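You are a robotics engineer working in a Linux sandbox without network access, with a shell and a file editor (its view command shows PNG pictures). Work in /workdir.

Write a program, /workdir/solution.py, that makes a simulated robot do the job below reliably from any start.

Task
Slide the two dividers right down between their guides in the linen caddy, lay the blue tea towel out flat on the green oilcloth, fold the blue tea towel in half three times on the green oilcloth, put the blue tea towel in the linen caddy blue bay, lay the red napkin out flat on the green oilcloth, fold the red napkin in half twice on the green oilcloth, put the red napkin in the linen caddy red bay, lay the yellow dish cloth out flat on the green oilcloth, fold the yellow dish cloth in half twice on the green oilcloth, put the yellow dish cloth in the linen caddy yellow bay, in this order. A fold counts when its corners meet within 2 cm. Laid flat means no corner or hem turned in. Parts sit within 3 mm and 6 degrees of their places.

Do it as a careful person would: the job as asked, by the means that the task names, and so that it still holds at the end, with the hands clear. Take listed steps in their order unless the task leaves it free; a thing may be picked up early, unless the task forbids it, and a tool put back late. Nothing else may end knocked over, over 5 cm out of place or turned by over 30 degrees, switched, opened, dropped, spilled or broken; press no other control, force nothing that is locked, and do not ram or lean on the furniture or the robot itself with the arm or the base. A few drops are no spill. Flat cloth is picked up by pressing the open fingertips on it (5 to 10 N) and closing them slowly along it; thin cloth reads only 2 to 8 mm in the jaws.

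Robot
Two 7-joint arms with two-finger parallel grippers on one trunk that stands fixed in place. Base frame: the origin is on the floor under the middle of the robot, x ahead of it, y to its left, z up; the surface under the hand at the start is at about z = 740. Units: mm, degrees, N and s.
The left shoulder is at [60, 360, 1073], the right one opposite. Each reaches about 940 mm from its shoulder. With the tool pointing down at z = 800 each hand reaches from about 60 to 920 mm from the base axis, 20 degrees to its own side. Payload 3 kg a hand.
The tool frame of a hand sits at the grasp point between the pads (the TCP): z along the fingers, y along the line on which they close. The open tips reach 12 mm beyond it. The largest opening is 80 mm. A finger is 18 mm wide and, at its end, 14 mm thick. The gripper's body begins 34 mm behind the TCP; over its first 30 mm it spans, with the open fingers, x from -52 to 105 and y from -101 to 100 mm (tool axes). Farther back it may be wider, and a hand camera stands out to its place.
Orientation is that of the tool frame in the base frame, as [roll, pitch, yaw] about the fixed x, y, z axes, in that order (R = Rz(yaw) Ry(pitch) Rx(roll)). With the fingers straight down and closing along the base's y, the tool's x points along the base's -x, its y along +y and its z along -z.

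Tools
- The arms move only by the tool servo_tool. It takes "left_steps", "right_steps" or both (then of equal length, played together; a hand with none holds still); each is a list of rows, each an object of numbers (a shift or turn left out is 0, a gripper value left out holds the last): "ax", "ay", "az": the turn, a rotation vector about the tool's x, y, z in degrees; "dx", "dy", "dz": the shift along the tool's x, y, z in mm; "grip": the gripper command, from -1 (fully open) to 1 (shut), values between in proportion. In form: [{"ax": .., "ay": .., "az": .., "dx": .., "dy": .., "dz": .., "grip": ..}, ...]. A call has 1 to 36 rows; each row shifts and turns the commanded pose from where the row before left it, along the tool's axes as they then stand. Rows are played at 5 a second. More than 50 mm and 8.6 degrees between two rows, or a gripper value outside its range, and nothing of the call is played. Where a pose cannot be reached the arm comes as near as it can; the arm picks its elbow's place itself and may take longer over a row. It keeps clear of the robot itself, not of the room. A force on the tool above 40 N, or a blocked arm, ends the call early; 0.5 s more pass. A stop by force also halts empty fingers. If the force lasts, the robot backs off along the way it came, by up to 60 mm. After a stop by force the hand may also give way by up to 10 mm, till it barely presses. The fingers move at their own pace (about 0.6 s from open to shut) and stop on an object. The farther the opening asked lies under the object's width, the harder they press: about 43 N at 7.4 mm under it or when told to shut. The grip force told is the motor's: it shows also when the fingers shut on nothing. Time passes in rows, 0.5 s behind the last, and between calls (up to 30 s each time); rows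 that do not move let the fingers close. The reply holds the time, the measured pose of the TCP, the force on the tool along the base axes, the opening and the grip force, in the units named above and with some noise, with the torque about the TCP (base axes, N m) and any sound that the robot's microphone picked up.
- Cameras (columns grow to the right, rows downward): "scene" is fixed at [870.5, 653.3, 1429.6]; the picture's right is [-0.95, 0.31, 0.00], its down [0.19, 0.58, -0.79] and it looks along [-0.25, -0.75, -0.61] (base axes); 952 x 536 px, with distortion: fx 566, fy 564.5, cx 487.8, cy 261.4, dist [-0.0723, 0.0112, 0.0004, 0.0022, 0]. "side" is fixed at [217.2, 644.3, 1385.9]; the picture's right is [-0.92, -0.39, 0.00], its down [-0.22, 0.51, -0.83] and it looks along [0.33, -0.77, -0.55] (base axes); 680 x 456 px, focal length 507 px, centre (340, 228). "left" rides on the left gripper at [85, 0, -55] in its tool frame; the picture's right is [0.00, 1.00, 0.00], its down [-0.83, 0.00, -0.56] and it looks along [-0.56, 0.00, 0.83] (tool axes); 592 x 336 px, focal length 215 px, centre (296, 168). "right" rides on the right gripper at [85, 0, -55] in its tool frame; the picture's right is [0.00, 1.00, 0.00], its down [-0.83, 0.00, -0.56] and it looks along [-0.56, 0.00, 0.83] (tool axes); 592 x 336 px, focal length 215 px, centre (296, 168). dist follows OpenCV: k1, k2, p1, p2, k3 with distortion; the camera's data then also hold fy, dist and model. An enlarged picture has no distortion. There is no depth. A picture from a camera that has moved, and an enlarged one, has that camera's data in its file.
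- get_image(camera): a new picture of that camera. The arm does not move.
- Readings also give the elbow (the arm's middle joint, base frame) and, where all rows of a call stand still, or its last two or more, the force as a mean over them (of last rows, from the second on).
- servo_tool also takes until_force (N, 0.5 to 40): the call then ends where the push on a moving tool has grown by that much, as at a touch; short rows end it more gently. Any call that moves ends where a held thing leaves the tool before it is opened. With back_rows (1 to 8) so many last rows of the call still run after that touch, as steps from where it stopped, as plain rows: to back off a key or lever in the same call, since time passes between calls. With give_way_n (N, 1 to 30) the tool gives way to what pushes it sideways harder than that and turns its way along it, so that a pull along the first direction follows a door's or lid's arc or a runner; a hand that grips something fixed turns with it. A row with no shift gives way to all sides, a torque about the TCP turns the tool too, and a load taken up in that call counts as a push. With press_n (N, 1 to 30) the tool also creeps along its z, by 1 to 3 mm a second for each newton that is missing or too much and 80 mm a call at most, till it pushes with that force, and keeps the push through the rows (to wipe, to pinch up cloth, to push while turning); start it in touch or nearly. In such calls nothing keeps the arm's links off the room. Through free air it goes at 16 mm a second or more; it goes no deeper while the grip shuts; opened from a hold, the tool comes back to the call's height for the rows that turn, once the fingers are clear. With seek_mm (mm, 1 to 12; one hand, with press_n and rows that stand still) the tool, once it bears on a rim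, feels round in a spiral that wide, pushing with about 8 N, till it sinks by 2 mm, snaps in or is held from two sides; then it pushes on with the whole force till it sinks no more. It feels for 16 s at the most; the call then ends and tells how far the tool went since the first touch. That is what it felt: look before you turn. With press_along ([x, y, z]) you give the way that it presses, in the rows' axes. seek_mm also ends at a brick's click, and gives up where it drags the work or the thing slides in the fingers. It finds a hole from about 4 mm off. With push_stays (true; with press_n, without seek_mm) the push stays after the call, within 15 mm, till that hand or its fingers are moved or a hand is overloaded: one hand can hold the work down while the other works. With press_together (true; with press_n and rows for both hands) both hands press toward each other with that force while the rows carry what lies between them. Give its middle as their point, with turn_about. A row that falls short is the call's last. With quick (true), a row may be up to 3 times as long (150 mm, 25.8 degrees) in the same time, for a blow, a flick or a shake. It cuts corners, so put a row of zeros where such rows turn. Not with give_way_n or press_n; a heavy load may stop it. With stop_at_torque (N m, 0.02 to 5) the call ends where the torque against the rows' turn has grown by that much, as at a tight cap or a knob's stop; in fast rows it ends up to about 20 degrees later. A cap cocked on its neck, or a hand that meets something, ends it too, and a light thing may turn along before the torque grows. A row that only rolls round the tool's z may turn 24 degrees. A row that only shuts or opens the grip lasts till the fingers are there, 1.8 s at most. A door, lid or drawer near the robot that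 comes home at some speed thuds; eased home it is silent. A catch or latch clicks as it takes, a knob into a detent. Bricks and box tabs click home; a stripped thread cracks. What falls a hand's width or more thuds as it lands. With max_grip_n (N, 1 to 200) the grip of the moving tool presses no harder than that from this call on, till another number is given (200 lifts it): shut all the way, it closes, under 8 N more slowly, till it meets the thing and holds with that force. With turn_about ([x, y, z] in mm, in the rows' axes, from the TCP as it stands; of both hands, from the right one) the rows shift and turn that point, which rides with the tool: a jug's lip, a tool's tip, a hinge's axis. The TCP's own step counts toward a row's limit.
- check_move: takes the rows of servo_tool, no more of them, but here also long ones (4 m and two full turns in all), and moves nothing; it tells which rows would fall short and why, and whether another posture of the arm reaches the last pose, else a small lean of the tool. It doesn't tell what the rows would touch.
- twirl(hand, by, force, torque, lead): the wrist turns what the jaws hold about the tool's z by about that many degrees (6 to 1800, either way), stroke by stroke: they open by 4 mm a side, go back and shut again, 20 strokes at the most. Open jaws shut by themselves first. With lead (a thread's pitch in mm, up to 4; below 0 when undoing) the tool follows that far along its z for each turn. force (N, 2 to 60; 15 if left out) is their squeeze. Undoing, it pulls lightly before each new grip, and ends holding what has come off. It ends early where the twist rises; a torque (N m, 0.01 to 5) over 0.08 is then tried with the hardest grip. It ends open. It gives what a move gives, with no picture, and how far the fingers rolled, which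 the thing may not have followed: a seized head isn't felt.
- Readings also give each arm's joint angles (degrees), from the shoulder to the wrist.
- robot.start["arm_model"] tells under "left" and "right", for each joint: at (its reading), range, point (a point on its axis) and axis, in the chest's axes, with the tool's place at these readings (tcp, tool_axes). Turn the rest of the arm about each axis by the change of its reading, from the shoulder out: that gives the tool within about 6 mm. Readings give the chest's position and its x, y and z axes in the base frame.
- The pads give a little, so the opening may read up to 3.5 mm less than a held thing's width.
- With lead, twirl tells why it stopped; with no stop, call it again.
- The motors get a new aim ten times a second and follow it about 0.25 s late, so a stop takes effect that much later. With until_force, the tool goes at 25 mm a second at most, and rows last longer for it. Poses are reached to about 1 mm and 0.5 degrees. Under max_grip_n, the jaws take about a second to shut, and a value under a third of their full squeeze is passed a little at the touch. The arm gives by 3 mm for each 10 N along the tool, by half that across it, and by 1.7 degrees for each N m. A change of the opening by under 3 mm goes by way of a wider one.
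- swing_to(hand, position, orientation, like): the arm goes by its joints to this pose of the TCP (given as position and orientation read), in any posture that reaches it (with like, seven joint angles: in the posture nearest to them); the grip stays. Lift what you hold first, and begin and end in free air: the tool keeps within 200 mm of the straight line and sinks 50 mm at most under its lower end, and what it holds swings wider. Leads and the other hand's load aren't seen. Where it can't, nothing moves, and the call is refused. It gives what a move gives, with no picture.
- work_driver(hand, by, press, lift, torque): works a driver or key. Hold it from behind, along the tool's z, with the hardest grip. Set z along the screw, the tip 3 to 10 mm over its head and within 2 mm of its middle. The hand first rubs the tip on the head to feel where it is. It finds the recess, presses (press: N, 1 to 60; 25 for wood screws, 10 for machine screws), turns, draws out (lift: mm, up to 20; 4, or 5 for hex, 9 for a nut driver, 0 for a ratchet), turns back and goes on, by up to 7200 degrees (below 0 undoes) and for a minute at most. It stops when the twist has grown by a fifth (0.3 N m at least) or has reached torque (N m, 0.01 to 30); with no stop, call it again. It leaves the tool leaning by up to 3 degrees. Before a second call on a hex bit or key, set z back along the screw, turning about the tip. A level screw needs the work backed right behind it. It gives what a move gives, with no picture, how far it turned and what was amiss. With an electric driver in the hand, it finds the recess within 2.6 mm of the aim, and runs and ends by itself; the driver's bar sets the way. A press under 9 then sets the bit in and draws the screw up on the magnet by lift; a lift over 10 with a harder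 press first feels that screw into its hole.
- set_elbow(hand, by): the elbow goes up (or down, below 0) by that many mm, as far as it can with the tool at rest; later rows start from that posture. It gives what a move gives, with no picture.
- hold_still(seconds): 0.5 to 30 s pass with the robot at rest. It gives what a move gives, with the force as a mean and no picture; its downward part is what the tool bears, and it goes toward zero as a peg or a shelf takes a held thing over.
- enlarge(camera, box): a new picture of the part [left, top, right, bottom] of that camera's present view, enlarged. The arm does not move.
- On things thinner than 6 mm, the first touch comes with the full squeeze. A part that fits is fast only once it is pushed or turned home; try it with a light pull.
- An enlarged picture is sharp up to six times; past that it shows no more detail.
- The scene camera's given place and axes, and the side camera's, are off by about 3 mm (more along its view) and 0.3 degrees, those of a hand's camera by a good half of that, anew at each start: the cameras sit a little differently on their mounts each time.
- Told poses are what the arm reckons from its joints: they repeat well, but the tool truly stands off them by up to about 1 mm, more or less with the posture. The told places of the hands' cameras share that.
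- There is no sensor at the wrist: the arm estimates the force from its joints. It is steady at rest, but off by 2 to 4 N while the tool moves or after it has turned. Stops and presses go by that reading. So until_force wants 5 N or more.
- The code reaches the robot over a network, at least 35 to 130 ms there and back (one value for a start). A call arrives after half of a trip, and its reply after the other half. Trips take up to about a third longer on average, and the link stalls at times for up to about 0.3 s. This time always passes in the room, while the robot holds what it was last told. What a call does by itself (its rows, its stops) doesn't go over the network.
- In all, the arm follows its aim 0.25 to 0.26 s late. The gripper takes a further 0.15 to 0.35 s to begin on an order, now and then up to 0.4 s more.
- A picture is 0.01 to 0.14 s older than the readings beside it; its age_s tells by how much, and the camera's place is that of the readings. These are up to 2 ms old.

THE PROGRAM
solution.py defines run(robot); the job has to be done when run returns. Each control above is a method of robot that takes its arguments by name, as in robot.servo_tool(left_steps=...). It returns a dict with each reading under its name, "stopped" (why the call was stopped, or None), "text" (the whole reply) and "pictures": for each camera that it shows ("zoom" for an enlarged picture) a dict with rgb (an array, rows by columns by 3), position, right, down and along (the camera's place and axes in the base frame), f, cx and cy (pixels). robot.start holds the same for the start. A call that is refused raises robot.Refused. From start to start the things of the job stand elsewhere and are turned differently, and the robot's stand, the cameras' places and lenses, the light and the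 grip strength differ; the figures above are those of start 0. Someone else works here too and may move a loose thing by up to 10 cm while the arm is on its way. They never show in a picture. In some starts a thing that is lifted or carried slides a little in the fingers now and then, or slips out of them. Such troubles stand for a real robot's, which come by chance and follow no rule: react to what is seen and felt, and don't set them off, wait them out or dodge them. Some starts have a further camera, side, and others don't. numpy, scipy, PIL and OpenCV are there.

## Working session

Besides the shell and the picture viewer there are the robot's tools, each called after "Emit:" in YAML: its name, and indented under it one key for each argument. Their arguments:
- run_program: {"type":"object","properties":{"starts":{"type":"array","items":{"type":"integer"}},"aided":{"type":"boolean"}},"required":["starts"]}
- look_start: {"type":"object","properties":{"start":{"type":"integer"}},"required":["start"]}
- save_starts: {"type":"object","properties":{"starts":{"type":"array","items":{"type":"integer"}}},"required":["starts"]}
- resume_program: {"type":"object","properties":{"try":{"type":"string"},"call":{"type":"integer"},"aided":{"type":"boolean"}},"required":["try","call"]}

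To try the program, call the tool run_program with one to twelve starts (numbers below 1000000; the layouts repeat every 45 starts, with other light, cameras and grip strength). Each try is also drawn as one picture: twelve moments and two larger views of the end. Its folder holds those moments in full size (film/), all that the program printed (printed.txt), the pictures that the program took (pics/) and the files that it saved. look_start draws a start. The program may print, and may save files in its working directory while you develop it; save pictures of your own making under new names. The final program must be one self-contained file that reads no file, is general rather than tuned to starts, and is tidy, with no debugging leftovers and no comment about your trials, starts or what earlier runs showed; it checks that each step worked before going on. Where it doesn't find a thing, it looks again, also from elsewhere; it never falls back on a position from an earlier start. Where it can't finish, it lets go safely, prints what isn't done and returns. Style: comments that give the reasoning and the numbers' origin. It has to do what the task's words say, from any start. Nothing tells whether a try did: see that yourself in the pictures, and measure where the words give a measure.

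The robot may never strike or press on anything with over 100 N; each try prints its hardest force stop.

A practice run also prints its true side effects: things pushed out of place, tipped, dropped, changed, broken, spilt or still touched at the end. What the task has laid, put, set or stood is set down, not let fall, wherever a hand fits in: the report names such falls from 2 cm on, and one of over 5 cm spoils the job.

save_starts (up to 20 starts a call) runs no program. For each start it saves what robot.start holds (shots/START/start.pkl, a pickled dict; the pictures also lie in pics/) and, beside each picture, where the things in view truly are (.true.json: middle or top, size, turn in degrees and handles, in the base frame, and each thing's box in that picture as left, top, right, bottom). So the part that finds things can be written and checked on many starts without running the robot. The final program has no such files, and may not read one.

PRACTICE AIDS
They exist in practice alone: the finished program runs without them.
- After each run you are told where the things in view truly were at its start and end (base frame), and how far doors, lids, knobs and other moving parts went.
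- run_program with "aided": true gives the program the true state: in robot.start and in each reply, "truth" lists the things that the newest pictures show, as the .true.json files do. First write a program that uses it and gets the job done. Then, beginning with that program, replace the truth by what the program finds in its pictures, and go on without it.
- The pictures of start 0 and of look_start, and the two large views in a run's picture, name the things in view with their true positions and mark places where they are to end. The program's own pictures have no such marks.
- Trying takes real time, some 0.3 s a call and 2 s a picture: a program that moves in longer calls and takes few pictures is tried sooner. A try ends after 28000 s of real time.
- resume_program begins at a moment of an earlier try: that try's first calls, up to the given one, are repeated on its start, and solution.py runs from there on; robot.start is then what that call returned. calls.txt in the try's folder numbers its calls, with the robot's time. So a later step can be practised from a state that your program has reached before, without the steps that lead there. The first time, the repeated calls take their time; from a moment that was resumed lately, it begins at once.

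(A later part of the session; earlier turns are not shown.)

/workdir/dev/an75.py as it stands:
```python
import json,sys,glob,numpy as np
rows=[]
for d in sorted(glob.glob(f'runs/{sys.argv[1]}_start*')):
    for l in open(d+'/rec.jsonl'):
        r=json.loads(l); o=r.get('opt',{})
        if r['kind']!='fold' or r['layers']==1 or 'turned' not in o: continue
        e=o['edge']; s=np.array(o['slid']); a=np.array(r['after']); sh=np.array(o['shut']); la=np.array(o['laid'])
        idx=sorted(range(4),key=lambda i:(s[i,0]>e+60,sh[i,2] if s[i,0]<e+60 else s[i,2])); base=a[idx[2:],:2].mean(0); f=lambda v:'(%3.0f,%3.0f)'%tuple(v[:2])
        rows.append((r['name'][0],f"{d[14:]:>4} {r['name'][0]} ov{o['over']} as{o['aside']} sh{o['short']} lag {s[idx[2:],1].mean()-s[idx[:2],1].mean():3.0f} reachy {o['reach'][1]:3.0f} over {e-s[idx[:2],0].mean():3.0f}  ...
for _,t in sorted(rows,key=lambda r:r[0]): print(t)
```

Emit:
run_program:
  starts: [90,91,93,94,95,97,99,103,108,109,117,119]
  aided: true

```text
start 90: the program ran to its end; ended at 1000 s after 610 calls; force stops 0; side effects: blue towel is still touched; picture: runs/076_start90/film.png
truly, at the start (base frame, mm): divider middle [848.0, -209.0, 769.0], turned 127.0 degrees; divider middle [888.0, -179.0, 769.0], turned 127.0 degrees; blue tea towel middle [556.0, -70.0, 759.0], its own corners [[541.0, -189.0, 742.0], [501.0, -84.0, 741.0], [529.0, 46.0, 741.0], [687.0, -107.0, 746.0]], 26% lying open; green oilcloth top [571.0, -90.0, 740.0], turned 90.0 degrees; linen caddy blue bay top [476.0, -445.0, 746.0], turned 90.0 degrees; red napkin middle [502.0, 258.0, 763.0], its own corners [[526.0, 204.0, 741.0], [572.0, 306.0, 763.0], [511.0, 393.0, 741.0], [426.0, 203.0, 741.0]], 31% lying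 open; linen caddy red bay top [814.0, -445.0, 746.0], turned 90.0 degrees; yellow dish cloth middle [747.0, 242.0, 756.0], its own corners [[845.0, 228.0, 749.0], [793.0, 272.0, 741.0], [667.0, 241.0, 741.0], [727.0, 133.0, 741.0]], 26% lying open; linen caddy yellow bay top [636.0, -445.0, 746.0], turned 90.0 degrees; linen caddy middle [654.0, -445.0, 762.0], turned -90.0 degrees; green baguette pizza middle [566.0, 461.0, 761.0], turned 88.0 degrees; serving board middle [566.0, 495.0, 746.0], turned 90.0 degrees
truly, at the end (base frame, mm): divider middle [552.0, -451.0, 769.0], turned 89.0 degrees; divider middle [721.0, -452.0, 769.0], turned 89.0 degrees; blue tea towel middle [610.0, -140.0, 752.0], its own corners [[745.0, -248.0, 740.0], [653.0, -88.0, 743.0], [485.0, 58.0, 740.0], [583.0, -275.0, 741.0]], 38% lying open; green oilcloth top [571.0, -90.0, 740.0], turned 90.0 degrees; linen caddy blue bay top [476.0, -450.0, 746.0], turned 89.0 degrees; red napkin middle [502.0, 258.0, 763.0], its own corners [[526.0, 204.0, 741.0], [572.0, 306.0, 763.0], [511.0, 393.0, 741.0], [426.0, 203.0, 741.0]], 31% lying open; linen caddy red bay top [814.0, -454.0, 746.0], turned 89.0 degrees; yellow dish cloth middle [751.0, 271.0, 755.0], its own corners [[847.0, 239.0, 749.0], [805.0, 290.0, 741.0], [656.0, 252.0, 741.0], [726.0, 172.0, 741.0]], 28% lying open; linen caddy yellow bay top [636.0, -452.0, 746.0], turned 89.0 degrees; divider stand middle [848.0, -206.0, 750.0], turned 128.0 degrees; linen caddy middle [654.0, -452.0, 762.0], turned -91.0 degrees; green baguette pizza middle [566.0, 461.0, 761.0], turned 88.0 degrees
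truly, parts that move: pizza box inner wall turns from 90 (shut) to 0 (open) degrees: -0 at the start, -0 to -0 on the way, -0 at the end

start 91: the program ran to its end; ended at 1001 s after 576 calls; force stops 4, the hardest at 40 N; side effects: blue towel is still touched; picture: runs/076_start91/film.png
truly, at the start (base frame, mm): divider middle [740.0, -96.0, 769.0], turned 77.0 degrees; divider middle [789.0, -107.0, 769.0], turned 77.0 degrees; blue tea towel middle [516.0, -36.0, 760.0], its own corners [[488.0, -154.0, 744.0], [455.0, -51.0, 741.0], [514.0, 72.0, 741.0], [659.0, -30.0, 743.0]], 26% lying open; green oilcloth top [521.0, -40.0, 740.0], turned 90.0 degrees; linen caddy blue bay top [426.0, -395.0, 746.0], turned 90.0 degrees; red napkin middle [456.0, 312.0, 760.0], its own corners [[453.0, 243.0, 741.0], [533.0, 317.0, 744.0], [490.0, 445.0, 748.0], [356.0, 273.0, 741.0]], 29% lying open; linen caddy red bay top [764.0, -395.0, 746.0], turned 90.0 degrees; yellow dish cloth middle [699.0, 274.0, 757.0], its own corners [[794.0, 269.0, 749.0], [731.0, 305.0, 741.0], [692.0, 256.0, 784.0], [683.0, 179.0, 741.0]], 24% lying open; linen caddy yellow bay top [586.0, -395.0, 746.0], turned 90.0 degrees; divider stand middle [765.0, -102.0, 750.0], turned 77.0 degrees; linen caddy middle [604.0, -395.0, 762.0], turned -90.0 degrees; green baguette pizza middle [516.0, 511.0, 761.0], turned 88.0 degrees; serving board middle [516.0, 545.0, 746.0], turned 90.0 degrees; red baguette pizza middle [516.0, 579.0, 761.0], turned 93.0 degrees
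truly, at the end (base frame, mm): divider middle [503.0, -399.0, 769.0], turned 89.0 degrees; divider middle [671.0, -402.0, 769.0], turned 89.0 degrees; blue tea towel middle [464.0, -41.0, 745.0], its own corners [[417.0, 108.0, 740.0], [415.0, 104.0, 741.0], [419.0, -190.0, 756.0], [413.0, -185.0, 741.0]], 27% lying open; green oilcloth top [521.0, -40.0, 740.0], turned 90.0 degrees; linen caddy blue bay top [427.0, -399.0, 746.0], turned 89.0 degrees; red napkin middle [456.0, 312.0, 760.0], its own corners [[453.0, 243.0, 741.0], [533.0, 317.0, 744.0], [490.0, 445.0, 748.0], [356.0, 273.0, 741.0]], 29% lying open; linen caddy red bay top [765.0, -403.0, 746.0], turned 89.0 degrees; yellow dish cloth middle [704.0, 309.0, 754.0], its own corners [[791.0, 276.0, 749.0], [741.0, 328.0, 741.0], [697.0, 295.0, 778.0], [676.0, 223.0, 741.0]], 23% lying open; linen caddy yellow bay top [587.0, -401.0, 746.0], turned 89.0 degrees; divider stand middle [760.0, -100.0, 750.0], turned 81.0 degrees; linen caddy middle [605.0, -401.0, 762.0], turned -91.0 degrees; green baguette pizza middle [516.0, 511.0, 761.0], turned 88.0 degrees
truly, parts that move: pizza box inner wall turns from 90 (shut) to 0 (open) degrees: -0 at the start, -0 to -0 on the way, -0 at the end
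Starting the blue tea towel over: stopped in row 2 (right hand): the arm was blocked (forearm on something outside); the commanded pose is now the measured one.
Starting the blue tea towel over: a fold of the blue tea towel came out uneven.
Starting the blue tea towel over: stopped in row 2 (right hand): the arm was blocked (forearm on something outside); the commanded pose is now the measured one.

start 93: the program ran to its end; ended at 1000 s after 601 calls; force stops 0; side effects: none; picture: runs/076_start93/film.png
truly, at the start (base frame, mm): divider middle [853.0, -146.0, 769.0], turned 83.0 degrees; divider middle [902.0, -152.0, 769.0], turned 83.0 degrees; blue tea towel middle [644.0, -101.0, 758.0], its own corners [[604.0, -214.0, 742.0], [602.0, -99.0, 741.0], [692.0, -20.0, 741.0], [787.0, -167.0, 742.0]], 27% lying open; green oilcloth top [571.0, -90.0, 740.0], turned 90.0 degrees; linen caddy blue bay top [476.0, -445.0, 746.0], turned 90.0 degrees; red napkin middle [509.0, 199.0, 759.0], its own corners [[517.0, 115.0, 741.0], [598.0, 196.0, 768.0], [541.0, 328.0, 752.0], [432.0, 155.0, 741.0]], 28% lying open; linen caddy red bay top [814.0, -445.0, 746.0], turned 90.0 degrees; yellow dish cloth middle [739.0, 265.0, 754.0], its own corners [[854.0, 272.0, 753.0], [804.0, 287.0, 741.0], [624.0, 312.0, 741.0], [703.0, 159.0, 742.0]], 37% lying open; linen caddy yellow bay top [636.0, -445.0, 746.0], turned 90.0 degrees; linen caddy middle [654.0, -445.0, 762.0], turned -90.0 degrees; green baguette pizza middle [566.0, 461.0, 761.0], turned 88.0 degrees
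truly, at the end (base frame, mm): divider middle [553.0, -444.0, 769.0], turned 90.0 degrees; divider middle [721.0, -445.0, 769.0], turned 90.0 degrees; blue tea towel middle [516.0, -84.0, 748.0], its own corners [[466.0, -236.0, 741.0], [469.0, -217.0, 749.0], [483.0, 73.0, 745.0], [464.0, 55.0, 741.0]], 26% lying open; green oilcloth top [571.0, -90.0, 740.0], turned 90.0 degrees; linen caddy blue bay top [476.0, -445.0, 746.0], turned 90.0 degrees; red napkin middle [507.0, 249.0, 753.0], its own corners [[533.0, 146.0, 742.0], [597.0, 257.0, 769.0], [522.0, 381.0, 750.0], [444.0, 153.0, 746.0]], 31% lying open; linen caddy red bay top [814.0, -445.0, 746.0], turned 90.0 degrees; yellow dish cloth middle [739.0, 265.0, 754.0], its own corners [[854.0, 272.0, 753.0], [804.0, 287.0, 741.0], [624.0, 312.0, 741.0], [703.0, 159.0, 742.0]], 37% lying open; linen caddy yellow bay top [636.0, -445.0, 746.0], turned 90.0 degrees; linen caddy middle [654.0, -445.0, 762.0], turned -90.0 degrees; divider stand middle [847.0, -145.0, 750.0], turned 84.0 degrees
truly, parts that move: pizza box inner wall turns from 90 (shut) to 0 (open) degrees: -0 at the start, -0 to -0 on the way, -0 at the end; pizza box wall top turns from 90 (shut) to 0 (open) degrees: -0 at the start, -0 to -0 on the way, -0 at the end
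Starting the blue tea towel over: a fold of the blue tea towel came out uneven.
Starting the blue tea towel over: a fold of the blue tea towel came out uneven.

start 94: the program ran to its end; ended at 1002 s after 606 calls; force stops 3, the hardest at 40 N; side effects: yellow cloth is still touched; picture: runs/076_start94/film.png
truly, at the start (base frame, mm): divider middle [743.0, -165.0, 769.0], turned 114.0 degrees; divider middle [789.0, -145.0, 769.0], turned 114.0 degrees; blue tea towel middle [569.0, -84.0, 761.0], its own corners [[561.0, -205.0, 741.0], [514.0, -83.0, 741.0], [604.0, 4.0, 741.0], [689.0, -117.0, 742.0]], 23% lying open; green oilcloth top [521.0, -140.0, 740.0], turned 90.0 degrees; linen caddy blue bay top [426.0, -495.0, 746.0], turned 90.0 degrees; red napkin middle [435.0, 176.0, 759.0], its own corners [[459.0, 105.0, 741.0], [505.0, 221.0, 761.0], [427.0, 322.0, 741.0], [324.0, 135.0, 741.0]], 35% lying open; linen caddy red bay top [764.0, -495.0, 746.0], turned 90.0 degrees; yellow dish cloth middle [651.0, 212.0, 754.0], its own corners [[757.0, 233.0, 749.0], [696.0, 262.0, 741.0], [529.0, 198.0, 741.0], [681.0, 102.0, 742.0]], 37% lying open; linen caddy yellow bay top [586.0, -495.0, 746.0], turned 90.0 degrees; linen caddy middle [604.0, -495.0, 762.0], turned -90.0 degrees; green baguette pizza middle [516.0, 411.0, 761.0], turned 88.0 degrees
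truly, at the end (base frame, mm): divider middle [503.0, -494.0, 769.0], turned 90.0 degrees; divider middle [671.0, -494.0, 769.0], turned 90.0 degrees; blue tea towel middle [426.0, -492.0, 755.0], its own corners [[379.0, -427.0, 749.0], [379.0, -429.0, 747.0], [376.0, -427.0, 757.0], [373.0, -430.0, 754.0]], 13% lying open; green oilcloth top [521.0, -140.0, 740.0], turned 90.0 degrees; linen caddy blue bay top [426.0, -495.0, 746.0], turned 90.0 degrees; red napkin middle [766.0, -489.0, 753.0], its own corners [[701.0, -433.0, 751.0], [702.0, -430.0, 747.0], [703.0, -427.0, 747.0], [703.0, -422.0, 748.0]], 24% lying open; linen caddy red bay top [764.0, -495.0, 746.0], turned 90.0 degrees; yellow dish cloth middle [347.0, -143.0, 743.0], its own corners [[287.0, -80.0, 743.0], [289.0, -82.0, 737.0], [290.0, -84.0, 735.0], [289.0, -88.0, 748.0]], 27% lying open; linen caddy yellow bay top [586.0, -495.0, 746.0], turned 90.0 degrees; green baguette pizza middle [516.0, 411.0, 761.0], turned 88.0 degrees; divider stand middle [766.0, -154.0, 750.0], turned 115.0 degrees; linen caddy middle [604.0, -495.0, 762.0], turned -90.0 degrees; serving board middle [516.0, 445.0, 746.0], turned 90.0 degrees; red baguette pizza middle [516.0, 479.0, 761.0], turned 93.0 degrees
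truly, parts that move: pizza box inner wall turns from 90 (shut) to 0 (open) degrees: -0 at the start, -0 to -0 on the way, -0 at the end

start 95: the program ran to its end; ended at 1001 s after 597 calls; force stops 3, the hardest at 40 N; side effects: blue towel is still touched; picture: runs/076_start95/film.png
truly, at the start (base frame, mm): divider middle [773.0, -162.0, 769.0], turned 78.0 degrees; divider middle [822.0, -172.0, 769.0], turned 78.0 degrees; blue tea towel middle [561.0, -103.0, 760.0], its own corners [[574.0, -227.0, 741.0], [502.0, -130.0, 741.0], [575.0, -14.0, 744.0], [609.0, -113.0, 772.0]], 25% lying open; green oilcloth top [521.0, -140.0, 740.0], turned 90.0 degrees; linen caddy blue bay top [426.0, -495.0, 746.0], turned 90.0 degrees; red napkin middle [439.0, 174.0, 757.0], its own corners [[445.0, 111.0, 741.0], [516.0, 203.0, 767.0], [466.0, 299.0, 741.0], [353.0, 126.0, 741.0]], 31% lying open; linen caddy red bay top [764.0, -495.0, 746.0], turned 90.0 degrees; yellow dish cloth middle [704.0, 177.0, 757.0], its own corners [[808.0, 184.0, 760.0], [748.0, 206.0, 743.0], [706.0, 157.0, 781.0], [686.0, 58.0, 753.0]], 26% lying open; linen caddy yellow bay top [586.0, -495.0, 746.0], turned 90.0 degrees; linen caddy middle [604.0, -495.0, 762.0], turned -90.0 degrees; green baguette pizza middle [516.0, 411.0, 761.0], turned 88.0 degrees; divider stand middle [798.0, -167.0, 750.0], turned 78.0 degrees
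truly, at the end (base frame, mm): divider middle [502.0, -494.0, 769.0], turned 90.0 degrees; divider middle [670.0, -494.0, 769.0], turned 90.0 degrees; blue tea towel middle [489.0, -145.0, 741.0], its own corners [[343.0, -350.0, 746.0], [363.0, 37.0, 742.0], [635.0, 64.0, 741.0], [634.0, -349.0, 741.0]], 99% lying open; green oilcloth top [521.0, -140.0, 740.0], turned 90.0 degrees; linen caddy blue bay top [426.0, -495.0, 746.0], turned 90.0 degrees; red napkin middle [439.0, 174.0, 757.0], its own corners [[448.0, 109.0, 741.0], [516.0, 203.0, 767.0], [466.0, 299.0, 741.0], [353.0, 126.0, 741.0]], 31% lying open; linen caddy red bay top [764.0, -495.0, 746.0], turned 90.0 degrees; yellow dish cloth middle [711.0, 212.0, 756.0], its own corners [[808.0, 180.0, 752.0], [757.0, 218.0, 743.0], [705.0, 195.0, 783.0], [669.0, 114.0, 741.0]], 25% lying open; linen caddy yellow bay top [586.0, -495.0, 746.0], turned 90.0 degrees; linen caddy middle [604.0, -495.0, 762.0], turned -90.0 degrees; green baguette pizza middle [516.0, 411.0, 761.0], turned 88.0 degrees; divider stand middle [797.0, -167.0, 750.0], turned 78.0 degrees
Starting the blue tea towel over: a fold of the blue tea towel came out uneven.

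start 97: the program ran to its end; ended at 1002 s after 622 calls; force stops 0; side effects: red napkin is still touched; picture: runs/076_start97/film.png
truly, at the start (base frame, mm): divider middle [754.0, -278.0, 769.0], turned 95.0 degrees; divider middle [803.0, -273.0, 769.0], turned 95.0 degrees; blue tea towel middle [555.0, -158.0, 759.0], its own corners [[504.0, -269.0, 742.0], [502.0, -147.0, 741.0], [591.0, -59.0, 741.0], [684.0, -224.0, 743.0]], 27% lying open; green oilcloth top [521.0, -140.0, 740.0], turned 90.0 degrees; linen caddy blue bay top [426.0, -495.0, 746.0], turned 90.0 degrees; red napkin middle [439.0, 152.0, 757.0], its own corners [[453.0, 68.0, 741.0], [496.0, 188.0, 764.0], [456.0, 297.0, 753.0], [383.0, 146.0, 741.0]], 37% lying open; linen caddy red bay top [764.0, -495.0, 746.0], turned 90.0 degrees; yellow dish cloth middle [690.0, 189.0, 755.0], its own corners [[800.0, 207.0, 742.0], [734.0, 235.0, 741.0], [589.0, 221.0, 741.0], [705.0, 71.0, 742.0]], 38% lying open; linen caddy yellow bay top [586.0, -495.0, 746.0], turned 90.0 degrees; linen caddy middle [604.0, -495.0, 762.0], turned -90.0 degrees; green baguette pizza middle [516.0, 411.0, 761.0], turned 88.0 degrees; divider stand middle [779.0, -275.0, 750.0], turned 95.0 degrees; serving board middle [516.0, 445.0, 746.0], turned 90.0 degrees; red baguette pizza middle [516.0, 479.0, 761.0], turned 93.0 degrees
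truly, at the end (base frame, mm): divider middle [502.0, -500.0, 769.0], turned 89.0 degrees; divider middle [671.0, -503.0, 769.0], turned 89.0 degrees; blue tea towel middle [431.0, -498.0, 754.0], its own corners [[380.0, -430.0, 763.0], [381.0, -435.0, 765.0], [383.0, -429.0, 747.0], [381.0, -431.0, 748.0]], 13% lying open; green oilcloth top [521.0, -140.0, 740.0], turned 90.0 degrees; linen caddy blue bay top [426.0, -499.0, 746.0], turned 89.0 degrees; red napkin middle [429.0, -118.0, 745.0], its own corners [[445.0, 0.0, 741.0], [527.0, -106.0, 741.0], [383.0, -322.0, 741.0], [557.0, -120.0, 744.0]], 46% lying open; linen caddy red bay top [764.0, -505.0, 746.0], turned 89.0 degrees; yellow dish cloth middle [690.0, 209.0, 756.0], its own corners [[799.0, 204.0, 743.0], [733.0, 239.0, 741.0], [578.0, 224.0, 741.0], [706.0, 117.0, 742.0]], 34% lying open; linen caddy yellow bay top [586.0, -502.0, 746.0], turned 89.0 degrees; divider stand middle [779.0, -275.0, 750.0], turned 96.0 degrees; linen caddy middle [604.0, -502.0, 762.0], turned -91.0 degrees
truly, parts that move: pizza box inner wall turns from 90 (shut) to 0 (open) degrees: -0 at the start, -0 to -0 on the way, -0 at the end
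Starting the blue tea towel over: the blue tea towel could not be taken by all its layers.

start 99: the program ran to its end; ended at 1002 s after 593 calls; force stops 8, the hardest at 40 N; side effects: none; picture: runs/076_start99/film.png
truly, at the start (base frame, mm): divider middle [699.0, -87.0, 769.0], turned 103.0 degrees; divider middle [748.0, -76.0, 769.0], turned 103.0 degrees; blue tea towel middle [489.0, -73.0, 759.0], its own corners [[477.0, -210.0, 745.0], [439.0, -93.0, 741.0], [520.0, 7.0, 741.0], [627.0, -60.0, 743.0]], 29% lying open; green oilcloth top [471.0, -90.0, 740.0], turned 90.0 degrees; linen caddy blue bay top [376.0, -445.0, 746.0], turned 90.0 degrees; red napkin middle [377.0, 263.0, 755.0], its own corners [[400.0, 200.0, 741.0], [473.0, 283.0, 765.0], [408.0, 399.0, 741.0], [295.0, 246.0, 741.0]], 36% lying open; linen caddy red bay top [714.0, -445.0, 746.0], turned 90.0 degrees; yellow dish cloth middle [666.0, 287.0, 755.0], its own corners [[764.0, 316.0, 745.0], [707.0, 322.0, 742.0], [661.0, 270.0, 775.0], [684.0, 181.0, 742.0]], 28% lying open; linen caddy yellow bay top [536.0, -445.0, 746.0], turned 90.0 degrees; linen caddy middle [554.0, -445.0, 762.0], turned -90.0 degrees; divider stand middle [724.0, -81.0, 750.0], turned 103.0 degrees; green baguette pizza middle [466.0, 461.0, 761.0], turned 88.0 degrees
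truly, at the end (base frame, mm): divider middle [452.0, -445.0, 769.0], turned 90.0 degrees; divider middle [621.0, -445.0, 769.0], turned 90.0 degrees; blue tea towel middle [467.0, -91.0, 751.0], its own corners [[534.0, -38.0, 771.0], [515.0, -37.0, 773.0], [531.0, -46.0, 743.0], [525.0, -46.0, 743.0]], 14% lying open; green oilcloth top [471.0, -90.0, 740.0], turned 90.0 degrees; linen caddy blue bay top [376.0, -445.0, 746.0], turned 90.0 degrees; red napkin middle [377.0, 263.0, 755.0], its own corners [[400.0, 200.0, 741.0], [473.0, 283.0, 765.0], [408.0, 399.0, 741.0], [295.0, 246.0, 741.0]], 36% lying open; linen caddy red bay top [714.0, -445.0, 746.0], turned 90.0 degrees; yellow dish cloth middle [666.0, 287.0, 755.0], its own corners [[764.0, 316.0, 745.0], [707.0, 322.0, 742.0], [661.0, 270.0, 775.0], [684.0, 181.0, 742.0]], 28% lying open; linen caddy yellow bay top [536.0, -445.0, 746.0], turned 90.0 degrees; linen caddy middle [554.0, -445.0, 762.0], turned -90.0 degrees; divider stand middle [724.0, -81.0, 750.0], turned 105.0 degrees
Starting the blue tea towel over: the blue tea towel could not be taken by all its layers.
Starting the blue tea towel over: a fold of the blue tea towel came out uneven.

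start 103: the program ran to its end; ended at 1001 s after 613 calls; force stops 1, the hardest at 40 N; side effects: blue towel is still touched; picture: runs/076_start103/film.png
truly, at the start (base frame, mm): divider middle [835.0, -134.0, 769.0], turned 124.0 degrees; divider middle [876.0, -106.0, 769.0], turned 124.0 degrees; blue tea towel middle [589.0, -53.0, 760.0], its own corners [[556.0, -169.0, 749.0], [537.0, -52.0, 741.0], [592.0, 57.0, 741.0], [714.0, -97.0, 741.0]], 24% lying open; green oilcloth top [571.0, -40.0, 740.0], turned 90.0 degrees; linen caddy blue bay top [476.0, -395.0, 746.0], turned 90.0 degrees; red napkin middle [487.0, 274.0, 756.0], its own corners [[493.0, 250.0, 741.0], [565.0, 301.0, 765.0], [496.0, 413.0, 741.0], [383.0, 241.0, 743.0]], 33% lying open; linen caddy red bay top [814.0, -395.0, 746.0], turned 90.0 degrees; yellow dish cloth middle [754.0, 322.0, 752.0], its own corners [[857.0, 346.0, 748.0], [797.0, 359.0, 741.0], [709.0, 242.0, 741.0], [768.0, 218.0, 742.0]], 33% lying open; linen caddy yellow bay top [636.0, -395.0, 746.0], turned 90.0 degrees; green baguette pizza middle [566.0, 511.0, 761.0], turned 88.0 degrees; linen caddy middle [654.0, -395.0, 762.0], turned -90.0 degrees; serving board middle [566.0, 545.0, 746.0], turned 90.0 degrees; red baguette pizza middle [566.0, 579.0, 761.0], turned 93.0 degrees
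truly, at the end (base frame, mm): divider middle [552.0, -395.0, 769.0], turned 90.0 degrees; divider middle [720.0, -395.0, 769.0], turned 90.0 degrees; blue tea towel middle [395.0, -40.0, 748.0], its own corners [[354.0, 27.0, 741.0], [354.0, 21.0, 743.0], [326.0, 24.0, 764.0], [323.0, 8.0, 756.0]], 15% lying open; green oilcloth top [571.0, -40.0, 740.0], turned 90.0 degrees; linen caddy blue bay top [476.0, -395.0, 746.0], turned 90.0 degrees; red napkin middle [481.0, 284.0, 755.0], its own corners [[498.0, 273.0, 743.0], [574.0, 295.0, 765.0], [492.0, 422.0, 741.0], [375.0, 246.0, 741.0]], 33% lying open; linen caddy red bay top [814.0, -395.0, 746.0], turned 90.0 degrees; yellow dish cloth middle [754.0, 322.0, 752.0], its own corners [[857.0, 346.0, 748.0], [797.0, 359.0, 741.0], [709.0, 242.0, 741.0], [768.0, 218.0, 742.0]], 33% lying open; linen caddy yellow bay top [636.0, -395.0, 746.0], turned 90.0 degrees; linen caddy middle [654.0, -395.0, 762.0], turned -90.0 degrees; divider stand middle [833.0, -135.0, 750.0], turned 125.0 degrees
truly, parts that move: pizza box inner wall turns from 90 (shut) to 0 (open) degrees: -0 at the start, -0 to -0 on the way, -0 at the end
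Starting the blue tea towel over: a fold of the blue tea towel came out uneven.

start 108: the program ran to its end; ended at 1002 s after 627 calls; force stops 0; side effects: yellow cloth is still touched; picture: runs/076_start108/film.png
truly, at the start (base frame, mm): divider middle [790.0, -209.0, 769.0], turned 109.0 degrees; divider middle [837.0, -192.0, 769.0], turned 109.0 degrees; blue tea towel middle [558.0, -111.0, 761.0], its own corners [[556.0, -229.0, 741.0], [511.0, -116.0, 741.0], [598.0, -30.0, 741.0], [635.0, -138.0, 744.0]], 25% lying open; green oilcloth top [521.0, -90.0, 740.0], turned 90.0 degrees; linen caddy blue bay top [426.0, -445.0, 746.0], turned 90.0 degrees; red napkin middle [446.0, 200.0, 756.0], its own corners [[467.0, 144.0, 741.0], [534.0, 221.0, 761.0], [441.0, 349.0, 741.0], [328.0, 179.0, 741.0]], 38% lying open; linen caddy red bay top [764.0, -445.0, 746.0], turned 90.0 degrees; yellow dish cloth middle [703.0, 219.0, 751.0], its own corners [[820.0, 209.0, 745.0], [760.0, 244.0, 741.0], [632.0, 171.0, 741.0], [693.0, 112.0, 742.0]], 37% lying open; linen caddy yellow bay top [586.0, -445.0, 746.0], turned 90.0 degrees; linen caddy middle [604.0, -445.0, 762.0], turned -90.0 degrees; green baguette pizza middle [516.0, 461.0, 761.0], turned 88.0 degrees; divider stand middle [814.0, -200.0, 750.0], turned 109.0 degrees; serving board middle [516.0, 495.0, 746.0], turned 90.0 degrees
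truly, at the end (base frame, mm): divider middle [503.0, -445.0, 769.0], turned 90.0 degrees; divider middle [670.0, -444.0, 769.0], turned 90.0 degrees; blue tea towel middle [432.0, -446.0, 755.0], its own corners [[370.0, -383.0, 749.0], [372.0, -384.0, 747.0], [389.0, -391.0, 778.0], [387.0, -384.0, 763.0]], 14% lying open; green oilcloth top [521.0, -90.0, 740.0], turned 90.0 degrees; linen caddy blue bay top [426.0, -445.0, 746.0], turned 90.0 degrees; red napkin middle [758.0, -433.0, 749.0], its own corners [[686.0, -378.0, 747.0], [685.0, -385.0, 752.0], [692.0, -353.0, 747.0], [689.0, -364.0, 755.0]], 27% lying open; linen caddy red bay top [764.0, -445.0, 746.0], turned 90.0 degrees; yellow dish cloth middle [500.0, -103.0, 746.0], its own corners [[491.0, -44.0, 742.0], [422.0, -263.0, 742.0], [650.0, -154.0, 743.0], [534.0, 66.0, 741.0]], 76% lying open; linen caddy yellow bay top [586.0, -445.0, 746.0], turned 90.0 degrees; divider stand middle [814.0, -202.0, 750.0], turned 110.0 degrees; linen caddy middle [604.0, -445.0, 762.0], turned -90.0 degrees; green baguette pizza middle [516.0, 461.0, 761.0], turned 88.0 degrees
truly, parts that move: pizza box inner wall turns from 90 (shut) to 0 (open) degrees: -0 at the start, -0 to -0 on the way, -0 at the end; pizza box wall top turns from 90 (shut) to 0 (open) degrees: -0 at the start, -0 to -0 on the way, -0 at the end; pizza box front wall turns from 90 (shut) to 0 (open) degrees: -0 at the start, -0 to -0 on the way, -0 at the end
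Starting the blue tea towel over: the blue tea towel could not be taken by all its layers.

start 109: the program ran to its end; ended at 1001 s after 594 calls; force stops 8, the hardest at 40 N; side effects: blue towel is still touched; picture: runs/076_start109/film.png
truly, at the start (base frame, mm): divider middle [684.0, -87.0, 769.0], turned 99.0 degrees; divider middle [734.0, -79.0, 769.0], turned 99.0 degrees; blue tea towel middle [523.0, -88.0, 759.0], its own corners [[474.0, -194.0, 748.0], [471.0, -88.0, 741.0], [552.0, 15.0, 741.0], [643.0, -144.0, 742.0]], 25% lying open; green oilcloth top [471.0, -90.0, 740.0], turned 90.0 degrees; linen caddy blue bay top [376.0, -445.0, 746.0], turned 90.0 degrees; red napkin middle [401.0, 230.0, 757.0], its own corners [[410.0, 134.0, 741.0], [483.0, 245.0, 763.0], [446.0, 299.0, 746.0], [313.0, 168.0, 741.0]], 30% lying open; linen caddy red bay top [714.0, -445.0, 746.0], turned 90.0 degrees; yellow dish cloth middle [655.0, 229.0, 753.0], its own corners [[741.0, 278.0, 749.0], [691.0, 281.0, 742.0], [563.0, 177.0, 741.0], [698.0, 125.0, 742.0]], 32% lying open; linen caddy yellow bay top [536.0, -445.0, 746.0], turned 90.0 degrees; linen caddy middle [554.0, -445.0, 762.0], turned -90.0 degrees; divider stand middle [709.0, -83.0, 750.0], turned 99.0 degrees; green baguette pizza middle [466.0, 461.0, 761.0], turned 88.0 degrees; serving board middle [466.0, 495.0, 746.0], turned 90.0 degrees
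truly, at the end (base frame, mm): divider middle [452.0, -443.0, 769.0], turned 90.0 degrees; divider middle [619.0, -444.0, 769.0], turned 90.0 degrees; blue tea towel middle [397.0, -70.0, 754.0], its own corners [[340.0, -251.0, 758.0], [313.0, 67.0, 752.0], [390.0, 99.0, 762.0], [480.0, -194.0, 741.0]], 36% lying open; green oilcloth top [471.0, -90.0, 740.0], turned 90.0 degrees; linen caddy blue bay top [376.0, -443.0, 746.0], turned 90.0 degrees; red napkin middle [398.0, 250.0, 755.0], its own corners [[409.0, 167.0, 741.0], [501.0, 292.0, 745.0], [436.0, 317.0, 746.0], [324.0, 161.0, 741.0]], 33% lying open; linen caddy red bay top [714.0, -444.0, 746.0], turned 90.0 degrees; yellow dish cloth middle [654.0, 250.0, 753.0], its own corners [[742.0, 289.0, 749.0], [692.0, 294.0, 741.0], [557.0, 179.0, 741.0], [699.0, 165.0, 742.0]], 31% lying open; linen caddy yellow bay top [536.0, -444.0, 746.0], turned 90.0 degrees; linen caddy middle [554.0, -444.0, 762.0], turned -90.0 degrees; divider stand middle [713.0, -82.0, 750.0], turned 101.0 degrees; green baguette pizza middle [466.0, 461.0, 761.0], turned 88.0 degrees
truly, parts that move: pizza box inner wall turns from 90 (shut) to 0 (open) degrees: -0 at the start, -0 to -0 on the way, -0 at the end
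Starting the blue tea towel over: a fold of the blue tea towel came out uneven.
Starting the blue tea towel over: a fold of the blue tea towel came out uneven.
Starting the blue tea towel over: stopped in row 7 (right hand): the arm was blocked (forearm on something outside); the commanded pose is now the measured one.

start 117: the program ran to its end; ended at 1005 s after 609 calls; force stops 4, the hardest at 40 N; side effects: red napkin is still touched; picture: runs/076_start117/film.png
truly, at the start (base frame, mm): divider middle [797.0, -247.0, 769.0], turned 68.0 degrees; divider middle [844.0, -265.0, 769.0], turned 68.0 degrees; blue tea towel middle [515.0, -111.0, 761.0], its own corners [[477.0, -211.0, 747.0], [477.0, -111.0, 741.0], [505.0, -13.0, 741.0], [603.0, -208.0, 743.0]], 22% lying open; green oilcloth top [521.0, -140.0, 740.0], turned 90.0 degrees; linen caddy blue bay top [426.0, -495.0, 746.0], turned 90.0 degrees; red napkin middle [450.0, 225.0, 757.0], its own corners [[459.0, 177.0, 741.0], [540.0, 241.0, 756.0], [474.0, 364.0, 741.0], [346.0, 191.0, 741.0]], 34% lying open; linen caddy red bay top [764.0, -495.0, 746.0], turned 90.0 degrees; yellow dish cloth middle [719.0, 204.0, 755.0], its own corners [[819.0, 237.0, 752.0], [763.0, 243.0, 741.0], [719.0, 162.0, 767.0], [717.0, 86.0, 747.0]], 28% lying open; linen caddy yellow bay top [586.0, -495.0, 746.0], turned 90.0 degrees; linen caddy middle [604.0, -495.0, 762.0], turned -90.0 degrees; green baguette pizza middle [516.0, 411.0, 761.0], turned 88.0 degrees; divider stand middle [820.0, -256.0, 750.0], turned 68.0 degrees
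truly, at the end (base frame, mm): divider middle [505.0, -504.0, 769.0], turned 89.0 degrees; divider middle [673.0, -507.0, 769.0], turned 89.0 degrees; blue tea towel middle [433.0, -507.0, 756.0], its own corners [[391.0, -439.0, 756.0], [390.0, -443.0, 753.0], [390.0, -437.0, 770.0], [388.0, -437.0, 764.0]], 14% lying open; green oilcloth top [521.0, -140.0, 740.0], turned 90.0 degrees; linen caddy blue bay top [429.0, -502.0, 746.0], turned 89.0 degrees; red napkin middle [510.0, -149.0, 742.0], its own corners [[385.0, -3.0, 742.0], [382.0, -292.0, 742.0], [638.0, -296.0, 741.0], [639.0, -2.0, 751.0]], 88% lying open; linen caddy red bay top [766.0, -510.0, 746.0], turned 89.0 degrees; yellow dish cloth middle [719.0, 204.0, 755.0], its own corners [[819.0, 237.0, 752.0], [763.0, 243.0, 741.0], [719.0, 162.0, 767.0], [717.0, 86.0, 747.0]], 28% lying open; linen caddy yellow bay top [589.0, -506.0, 746.0], turned 89.0 degrees; linen caddy middle [607.0, -506.0, 762.0], turned -91.0 degrees; divider stand middle [823.0, -258.0, 750.0], turned 70.0 degrees; green baguette pizza middle [516.0, 411.0, 761.0], turned 88.0 degrees
truly, parts that move: pizza box inner wall turns from 90 (shut) to 0 (open) degrees: -0 at the start, -0 to -0 on the way, -0 at the end; pizza box wall top turns from 90 (shut) to 0 (open) degrees: -0 at the start, -0 to -0 on the way, -0 at the end; pizza box front wall turns from 90 (shut) to 0 (open) degrees: -0 at the start, -0 to -0 on the way, -0 at the end
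Starting the blue tea towel over: a fold of the blue tea towel came out uneven.

start 119: the program ran to its end; ended at 1002 s after 598 calls; force stops 3, the hardest at 40 N; side effects: none; picture: runs/076_start119/film.png
truly, at the start (base frame, mm): divider middle [785.0, -145.0, 769.0], turned 73.0 degrees; divider middle [833.0, -160.0, 769.0], turned 73.0 degrees; blue tea towel middle [555.0, -49.0, 762.0], its own corners [[526.0, -179.0, 745.0], [508.0, -65.0, 741.0], [589.0, 26.0, 741.0], [626.0, -114.0, 752.0]], 26% lying open; green oilcloth top [521.0, -40.0, 740.0], turned 90.0 degrees; linen caddy blue bay top [426.0, -395.0, 746.0], turned 90.0 degrees; red napkin middle [455.0, 229.0, 756.0], its own corners [[463.0, 180.0, 741.0], [545.0, 257.0, 764.0], [454.0, 359.0, 741.0], [348.0, 197.0, 741.0]], 32% lying open; linen caddy red bay top [764.0, -395.0, 746.0], turned 90.0 degrees; yellow dish cloth middle [705.0, 264.0, 754.0], its own corners [[817.0, 304.0, 746.0], [759.0, 303.0, 741.0], [567.0, 241.0, 741.0], [720.0, 151.0, 742.0]], 41% lying open; linen caddy yellow bay top [586.0, -395.0, 746.0], turned 90.0 degrees; linen caddy middle [604.0, -395.0, 762.0], turned -90.0 degrees; divider stand middle [809.0, -152.0, 750.0], turned 73.0 degrees; green baguette pizza middle [516.0, 511.0, 761.0], turned 88.0 degrees
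truly, at the end (base frame, mm): divider middle [504.0, -403.0, 769.0], turned 89.0 degrees; divider middle [672.0, -407.0, 769.0], turned 89.0 degrees; blue tea towel middle [429.0, -397.0, 755.0], its own corners [[381.0, -334.0, 749.0], [381.0, -340.0, 752.0], [378.0, -327.0, 770.0], [377.0, -336.0, 770.0]], 14% lying open; green oilcloth top [521.0, -40.0, 740.0], turned 90.0 degrees; linen caddy blue bay top [428.0, -402.0, 746.0], turned 89.0 degrees; red napkin middle [488.0, -51.0, 743.0], its own corners [[414.0, 6.0, 750.0], [423.0, 22.0, 741.0], [424.0, 17.0, 742.0], [423.0, 19.0, 742.0]], 27% lying open; linen caddy red bay top [765.0, -410.0, 746.0], turned 89.0 degrees; yellow dish cloth middle [702.0, 293.0, 754.0], its own corners [[815.0, 301.0, 746.0], [759.0, 304.0, 741.0], [563.0, 277.0, 741.0], [712.0, 218.0, 742.0]], 34% lying open; linen caddy yellow bay top [588.0, -405.0, 746.0], turned 89.0 degrees; linen caddy middle [606.0, -406.0, 762.0], turned -91.0 degrees; divider stand middle [819.0, -156.0, 750.0], turned 73.0 degrees
truly, parts that move: pizza box inner wall turns from 90 (shut) to 0 (open) degrees: -0 at the start, -0 to -0 on the way, -0 at the end; pizza box wall top turns from 90 (shut) to 0 (open) degrees: -0 at the start, -0 to -0 on the way, -0 at the end
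```

```bash
cd /workdir; python3 dev/an34.py 076 2>&1 | cut -c1-250
```

```text
90 b 25 H25 d32 A-39 A+40 A-41 D+55 A!24 D+36 D-34 D-52 d!51 d34 D-54 D+56 D!43 D+60 A-87 A+86 c86 c87 c87 w70 i99 b99 w73 i98 A+88 c88 c88 c88 w71 i99 b98 w73 i99 A+84 c84 w63 i90 c90 c90 w62 i91 b90 d36
91 b 26 H26 d28 d54 D+55 D-97 c98 c99 m97 w66 i100 o99 b100 FLAT223s |R se is now measured one| M!26 d37 D+42 D-34 D+46 D+46 D-85 A-70 i95 m94 m94 m93 c!98 w74 i98 o93 w67 i99 FLAT610s |M1:25 |M4:20 |R  towel came out uneven| b13 d35 D+37 A-48 A+83 A
93 b 25 H25 d37 D+49 A+70 A-74 i101 o100 FLAT169s |M1:6 |M4:13 |R  towel came out uneven| b13 d26 d30 D+26 D-37 A+48 D+70 A-73 i99 b99 A+94 o99 FLAT522s |M1:6 |M4:15 |R  towel came out uneven| b13 d!13 d19 d20 d31 A-47 A+36 D-82 m89 c90 c95 c96 w72 i
94 b 23 d36 D+51 A-93 c93 c95 c94 o97 H97 w74 i99 FLAT223s |M1:9 |M4:3 |S:7
94 r 29 38 d42 D-96 w71 i100 FLAT76s |M1:3 |M2:13 |S:11
94 y 34 35 d34 A+42 D+56 A-78 A-52 i80 A-53 i81 A-70 i99 FLAT238s |M1:3 |M2:8
95 b 25 H25 d24 d21 d42 D+62 A-97 w73 i99 o!98 w75 i100 b100 FLAT229s |M1:6 |M4:8 |R  towel came out uneven| b14 d38 D-73 A+93 m93 c94 c95 c95 w70 i100 o!99 m99 b98 A-81 i101 o100 c101 w74 i101 c101 c100 w70 i100 b100 A+92 m93 w72 i100 c100 c100 c100
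97 b 26 H26 H26 d38 D+56 A-75 D+70 A-76 i99 FLAT162s |M1:10 |M4:17 |R aken by all its layers| 14 d17 d57 D+64 A-95 m95 w72 i98 o98 w75 i99 b99 FLAT571s |M1:4 |M4:10 |S:6
97 r 35 39 d45 D!32 D-45
99 b 28 d38 D-58 D-55 A-66 A+92 o93 m95 c96 w69 i102 m101 FLAT247s |M1:7 |M4:14 |R aken by all its layers| 15 d17 d48 A-67 A!29 D+49 D+46 A-87 A+99 w76 i101 FLAT781s |M1:8 |M4:19 |R  towel came out uneven|
103 b 22 d27 d41 D-49 A+84 A-72 i91 w66 i93 o83 H83 m85 m85 c86 c86 c86 w60 i98 m97 b97 FLAT324s |M1:7 |M4:5 |R  towel came out uneven| b13 d15 d17 d28 d!29 D+43 D-76 A-58 i83 A-65 i85 A-72 i93 A+89 o84 m82 w63 i98 m96 c99 FLAT773s |M1:10 |M4:13
108 b 24 H24 H24 d48 D+53 A-87 w62 i99 m99 o99 FLAT159s |M1:8 |M4:11 |R aken by all its layers| 14 d40 D-97 m98 FLAT424s |M1:3 |M4:16 |S:21
108 r 7 30 40 d39 D-61 A+95 c97 o98 m99 FLAT130s |M1:17 |M2:21 |S:33
108 y 33 34 d40 A+42 A+43 D!75
109 b 24 H24 H24 d29 A+68 A-75 i99 c98 m98 FLAT153s |M1:8 |M4:8 |R  towel came out uneven| b13 d34 D+99 o99 FLAT334s |M1:6 |M4:8 |R  towel came out uneven| b13 d37 D-47 D!33 A-52 D+99 c98 c98 w74 i100 o96 w74 i100 b100 FLAT740s |M1:6 |M4:12 |R se is 
117 b 21 d35 D+59 A-95 w73 i100 FLAT108s |M1:3 |M4:8 |R  towel came out uneven| b13 d35 D+53 D-52 D+59 A-72 D+64 A-92 w63 i99 i98 o!84 A-69 i84 A+87 A-78 i99 o!99 i101 FLAT560s |M1:13 |M4:15 |S:6
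117 r 30 34 d42 D+80 A-72 i100 c100 c99 c100 w76 i101 b101 w76 i101 FLAT207s
119 b 26 H26 H25 d28 d34 D+47 D-35 D+60 A-51 D+56 A-44 D+55 d45 A-81 A-71 i93 c93 A+96 w75 i100 FLAT462s |M1:6 |M4:14 |S:13
119 r 27 30 d43 D-55 A+75 A-76 i!83 i94 m93 o93 w71 i97 c97 FLAT194s |M1:6 |M2:17
```

```bash
cd /workdir; python3 dev/an75.py 076 | cut -c1-135; grep -h -A1 "fold [24]" runs/076_start*/log.txt | grep -v '^--' | paste - - | sed -E 's/\[[0-9]+ t=[0-9]+ r=[0-9]+\]//g; s/\[[0-9, ]*, ([0-9]+)\]/e\1/' | tr -s ' \t' ' ' | cut -c1-70 | paste - -; grep -h "blocked" runs/076_start*/log.txt | grep STOP | sed -E 's/STOP servo_tool//; s/\(right hand\): the arm was blocked//; s/\(forearm on something outside\)//' | cut -c1-160
```

```text
 103 b ov19.0 as2 sh37.0 lag   8 reachy   9 over  13 laid (-27,  0)(-24,  2) end ( -2, -3)( -1, -3) z 36 base (  2, -4) e  5 L[100, 177
 103 b ov19.0 as2 sh37.0 lag   6 reachy   8 over  13 laid (-32,  6)(-30,  8) end ( -9,  0)(  1,  0) z 39 base ( -8, -1) e 13 L[104, 167
 108 b ov19.0 as2 sh37.0 lag  14 reachy   8 over  15 laid (-46,-10)(-25, -6) end (  5,  2)(  9, -4) z 25 base ( -4, -1) e 11 L[107, 166
 108 b ov19.0 as2 sh37.0 lag   8 reachy   7 over  11 laid (-40, -5)(-25, -2) end (-13, -8)( -4, -4) z 40 base (  2,  0) e 16 L[102, 166
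 109 b ov19.0 as2 sh37.0 lag   6 reachy   7 over  14 laid (-36, -2)(-38, -4) end ( -2, -3)( -4, -3) z 35 base (  7,  0) e  8 L[102, 167
 109 b ov19.0 as2 sh37.0 lag   4 reachy   6 over  11 laid (-34, -2)(-31, -4) end (  3, -2)(  5, -5) z 32 base (  2,  0) e  8 L[102, 173
 109 b ov19.0 as2 sh37.0 lag   6 reachy   4 over  13 laid (-45, -6)(-51, -5) end ( -8, -4)(-11,  1) z 28 base ( -2, -2) e 12 L[105, 163
 117 b ov19.0 as2 sh37.0 lag   8 reachy   6 over  14 laid (-29, -2)(-26, -2) end (  2,  2)(  7,  1) z 18 base ( -2,  0) e  8 L[104, 167
 117 b ov19.0 as2 sh37.0 lag   4 reachy   4 over  14 laid (-24,  0)(-20,  2) end (  3,  4)(  8,  2) z 29 base ( 12,  5) e 15 L[102, 159
 119 b ov19.0 as2 sh37.0 lag   6 reachy   8 over  13 laid (-43, -2)(-42, -0) end ( -7,  4)(  7,  4) z 28 base ( -4,  1) e 14 L[108, 166
  91 b ov19.0 as2 sh37.0 lag  15 reachy   9 over   5 laid (-26,-12)(-22, -2) end (  2,-12)( 18, -2) z 26 base (  3, -3) e 20 L[102, 176
  93 b ov19.0 as2 sh37.0 lag   6 reachy   6 over  11 laid (-30, -2)(-30,  0) end ( -6, -6)(  4,-12) z 36 base ( -5, -1) e 13 L[102, 169
  93 b ov19.0 as2 sh37.0 lag   7 reachy   4 over  12 laid (-30, -4)(-27, -5) end (  0,  2)( 12,  0) z 19 base ( -6,  0) e 15 L[102, 170
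  94 b ov19.0 as2 sh37.0 lag  12 reachy   8 over  16 laid (-31, -7)(-27, -4) end ( -2,  1)( -1, -1) z 14 base (  2,  0) e  3 L[108, 165
  95 b ov19.0 as2 sh37.0 lag   8 reachy   7 over  12 laid (-31, -2)(-28, -5) end (  2, -2)(  2, -8) z 34 base (  0,  0) e  8 L[103, 172
  97 b ov19.0 as2 sh37.0 lag   5 reachy   6 over  13 laid (-39, -7)(-35, -6) end ( -4,  0)( 12, -2) z 28 base (-10,  2) e 17 L[104, 167
  97 b ov19.0 as2 sh37.0 lag  10 reachy   7 over  14 laid (-44, -6)(-42, -5) end ( -8, -3)( -0, -5) z 17 base ( -3,  2) e 10 L[104, 162
  99 b ov19.0 as2 sh37.0 lag   2 reachy   3 over  10 laid (-52,-16)(-50,-11) end (-10,  5)(  4,  1) z 29 base ( -5,  0) e 14 L[103, 165
  99 b ov19.0 as2 sh37.0 lag   3 reachy   6 over   8 laid (-42,  0)(-40,  1) end (-13,  9)(  6,  8) z 33 base ( -6,  0) e 19 L[102, 170
 108 r ov19.0 as2 sh42.0 lag  -0 reachy   5 over  15 laid (-42, -0)(-36,  4) end (-10,  8)(-11, 12) z 23 base ( -4,  7) e 21 L[149, 135
 119 r ov19.0 as2 sh42.0 lag  16 reachy  13 over  18 laid (-36,  3)(-26, -3) end (-12,  8)( -0,  1) z 10 base ( -5, -2) e 17 L[151, 146
  94 r ov19.0 as2 sh42.0 lag   6 reachy   8 over  19 laid (-34,  4)(-14, -1) end ( -4,  5)(  8,  6) z  4 base (  1,  2) e 13 L[149, 155
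  94 y ov19.0 as2 sh38.0 lag   4 reachy   2 over  16 laid (-34, -8)(-18, -2) end ( -4, -0)(  4,  2) z  9 base (  3, -1) e  8 L[128, 131
 fold 4 e5 0.51 excess [-3.7 30.1 -0.7 9.8]	 fold 4 e13 0.49 excess [ 0.2 19.8 -1.7 1.3]
 fold 4 e11 0.52 excess [ 3.5 18.8 2.5 0.7]	 fold 4 e16 0.51 excess [-1.3 19.1 3.9 7.2]
 fold 2 e21 0.46 excess [ 3.9 -10.4 3.8 -14.7]	 fold 4 e8 0.51 excess [-1.1 20.4 1.6 3.1]
 fold 4 e8 0.51 excess [-1.3 25.8 1.2 4.7]	 fold 4 e12 0.52 excess [ 1.3 15.8 -0.5 2.5]
 fold 4 e8 0.51 excess [ 0. 20.4 1.1 -4.3]	 fold 4 e15 0.47 excess [ -1.7 11.8 1.2 -11.5]
 fold 4 e14 0.53 excess [ 4.6 18.6 2.3 4. ]	 fold 2 e17 0.52 excess [ 5.2 0.8 -0.8 -0.8]
 fold 4 e20 0.51 excess [-1.1 29.5 0.7 -0.3]	 fold 4 e13 0.5 excess [-1.5 21.9 -0.8 4.1]
 fold 4 e15 0.49 excess [-1.5 23.3 -3. -4.7]	 fold 4 e3 0.52 excess [ 4.2 17.6 3.7 -4.6]
 fold 2 e13 0.51 excess [ 3.4 9.9 4.7 -10.1]	 fold 2 e8 0.52 excess [0.5 3.3 4.2 0.7]
 fold 4 e8 0.52 excess [-0.6 25.2 5. 5.3]	 fold 4 e17 0.51 excess [ 0.4 20. 0.9 -4.5]
 fold 4 e10 0.51 excess [ 0.8 14.9 -3.4 1.6]	 fold 4 e14 0.49 excess [-0.6 18.3 -0.9 1.3]
 fold 4 e19 0.51 excess [-1.4 23.5 -1.6 3.9]	
[370 t=604 r=1321]  row 8   [264, 89, 1032] [29, -22, 13, 146, 23, 79, -36] [264, -291, 1030] [42, -41, -21, 158, -10, 92, -13]
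[556 t=930 r=1954]  row 7   [525, 96, 1106] [21, 9, 5, 99, 9, 92, 25] [404, -366, 983] [47, -31, -40, 156, -41, 66, -38]
[185 t=307 r=653]  row 4   [425, 105, 910] [50, -2, -14, 150, -6, 29, -29] [425, -181, 908] [93, -20, -72, 155, -40, 34, -14]
[186 t=308 r=654]  row 2   [425, 106, 910] [49, -2, -14, 150, -6, 29, -29] [425, -183, 908] [92, -20, -71, 155, -40, 34, -14]
[187 t=309 r=655]  row 2   [424, 108, 909] [48, -2, -14, 150, -6, 29, -29] [425, -183, 908] [92, -20, -71, 155, -40, 34, -14]
[188 t=310 r=656]  row 2   [424, 114, 910] [47, -3, -13, 151, -7, 29, -29] [425, -185, 908] [92, -20, -71, 155, -41, 35, -14]
[190 t=313 r=659]  row 3  [428, 112, 917] [47, -3, -13, 150, -5, 31, -28] [429, -186, 914] [89, -19, -68, 154, -36, 36, -16]
[191 t=314 r=660]  row 2   [428, 124, 917] [46, -4, -13, 151, -6, 31, -29] [428, -196, 913] [87, -20, -67, 155, -38, 36, -16]
[192 t=315 r=661]  row 2   [428, 130, 916] [45, -5, -12, 151, -6, 31, -29] [429, -197, 912] [87, -20, -67, 155, -38, 36, -16]
[193 t=316 r=662]  row 1   [428, 127, 917] [45, -5, -12, 151, -6, 31, -30] [428, -198, 912] [87, -20, -67, 155, -38, 36, -16]
[563 t=978 r=2295]  row 5   [429, 103, 916] [67, -3, -32, 148, -7, 31, -27] [430, -185, 914] [88, -18, -67, 154, -34, 34, -17]
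[564 t=980 r=2297]  row 2   [429, 117, 917] [65, -4, -32, 150, -8, 31, -27] [430, -198, 914] [83, -18, -64, 156, -33, 34, -20]
[565 t=981 r=2299]  row 2   [430, 134, 916] [63, -6, -32, 151, -10, 31, -28] [429, -210, 912] [81, -19, -63, 156, -35, 34, -20]
[566 t=982 r=2300]  row 2   [429, 136, 916] [62, -6, -31, 152, -10, 31, -28] [429, -212, 912] [80, -19, -63, 156, -35, 34, -21]
[444 t=736 r=1549]  row 8   [247, 38, 1146] [25, -39, 28, 140, 17, 77, -46] [247, -232, 1144] [36, -59, 5, 154, -6, 92, -52]
```

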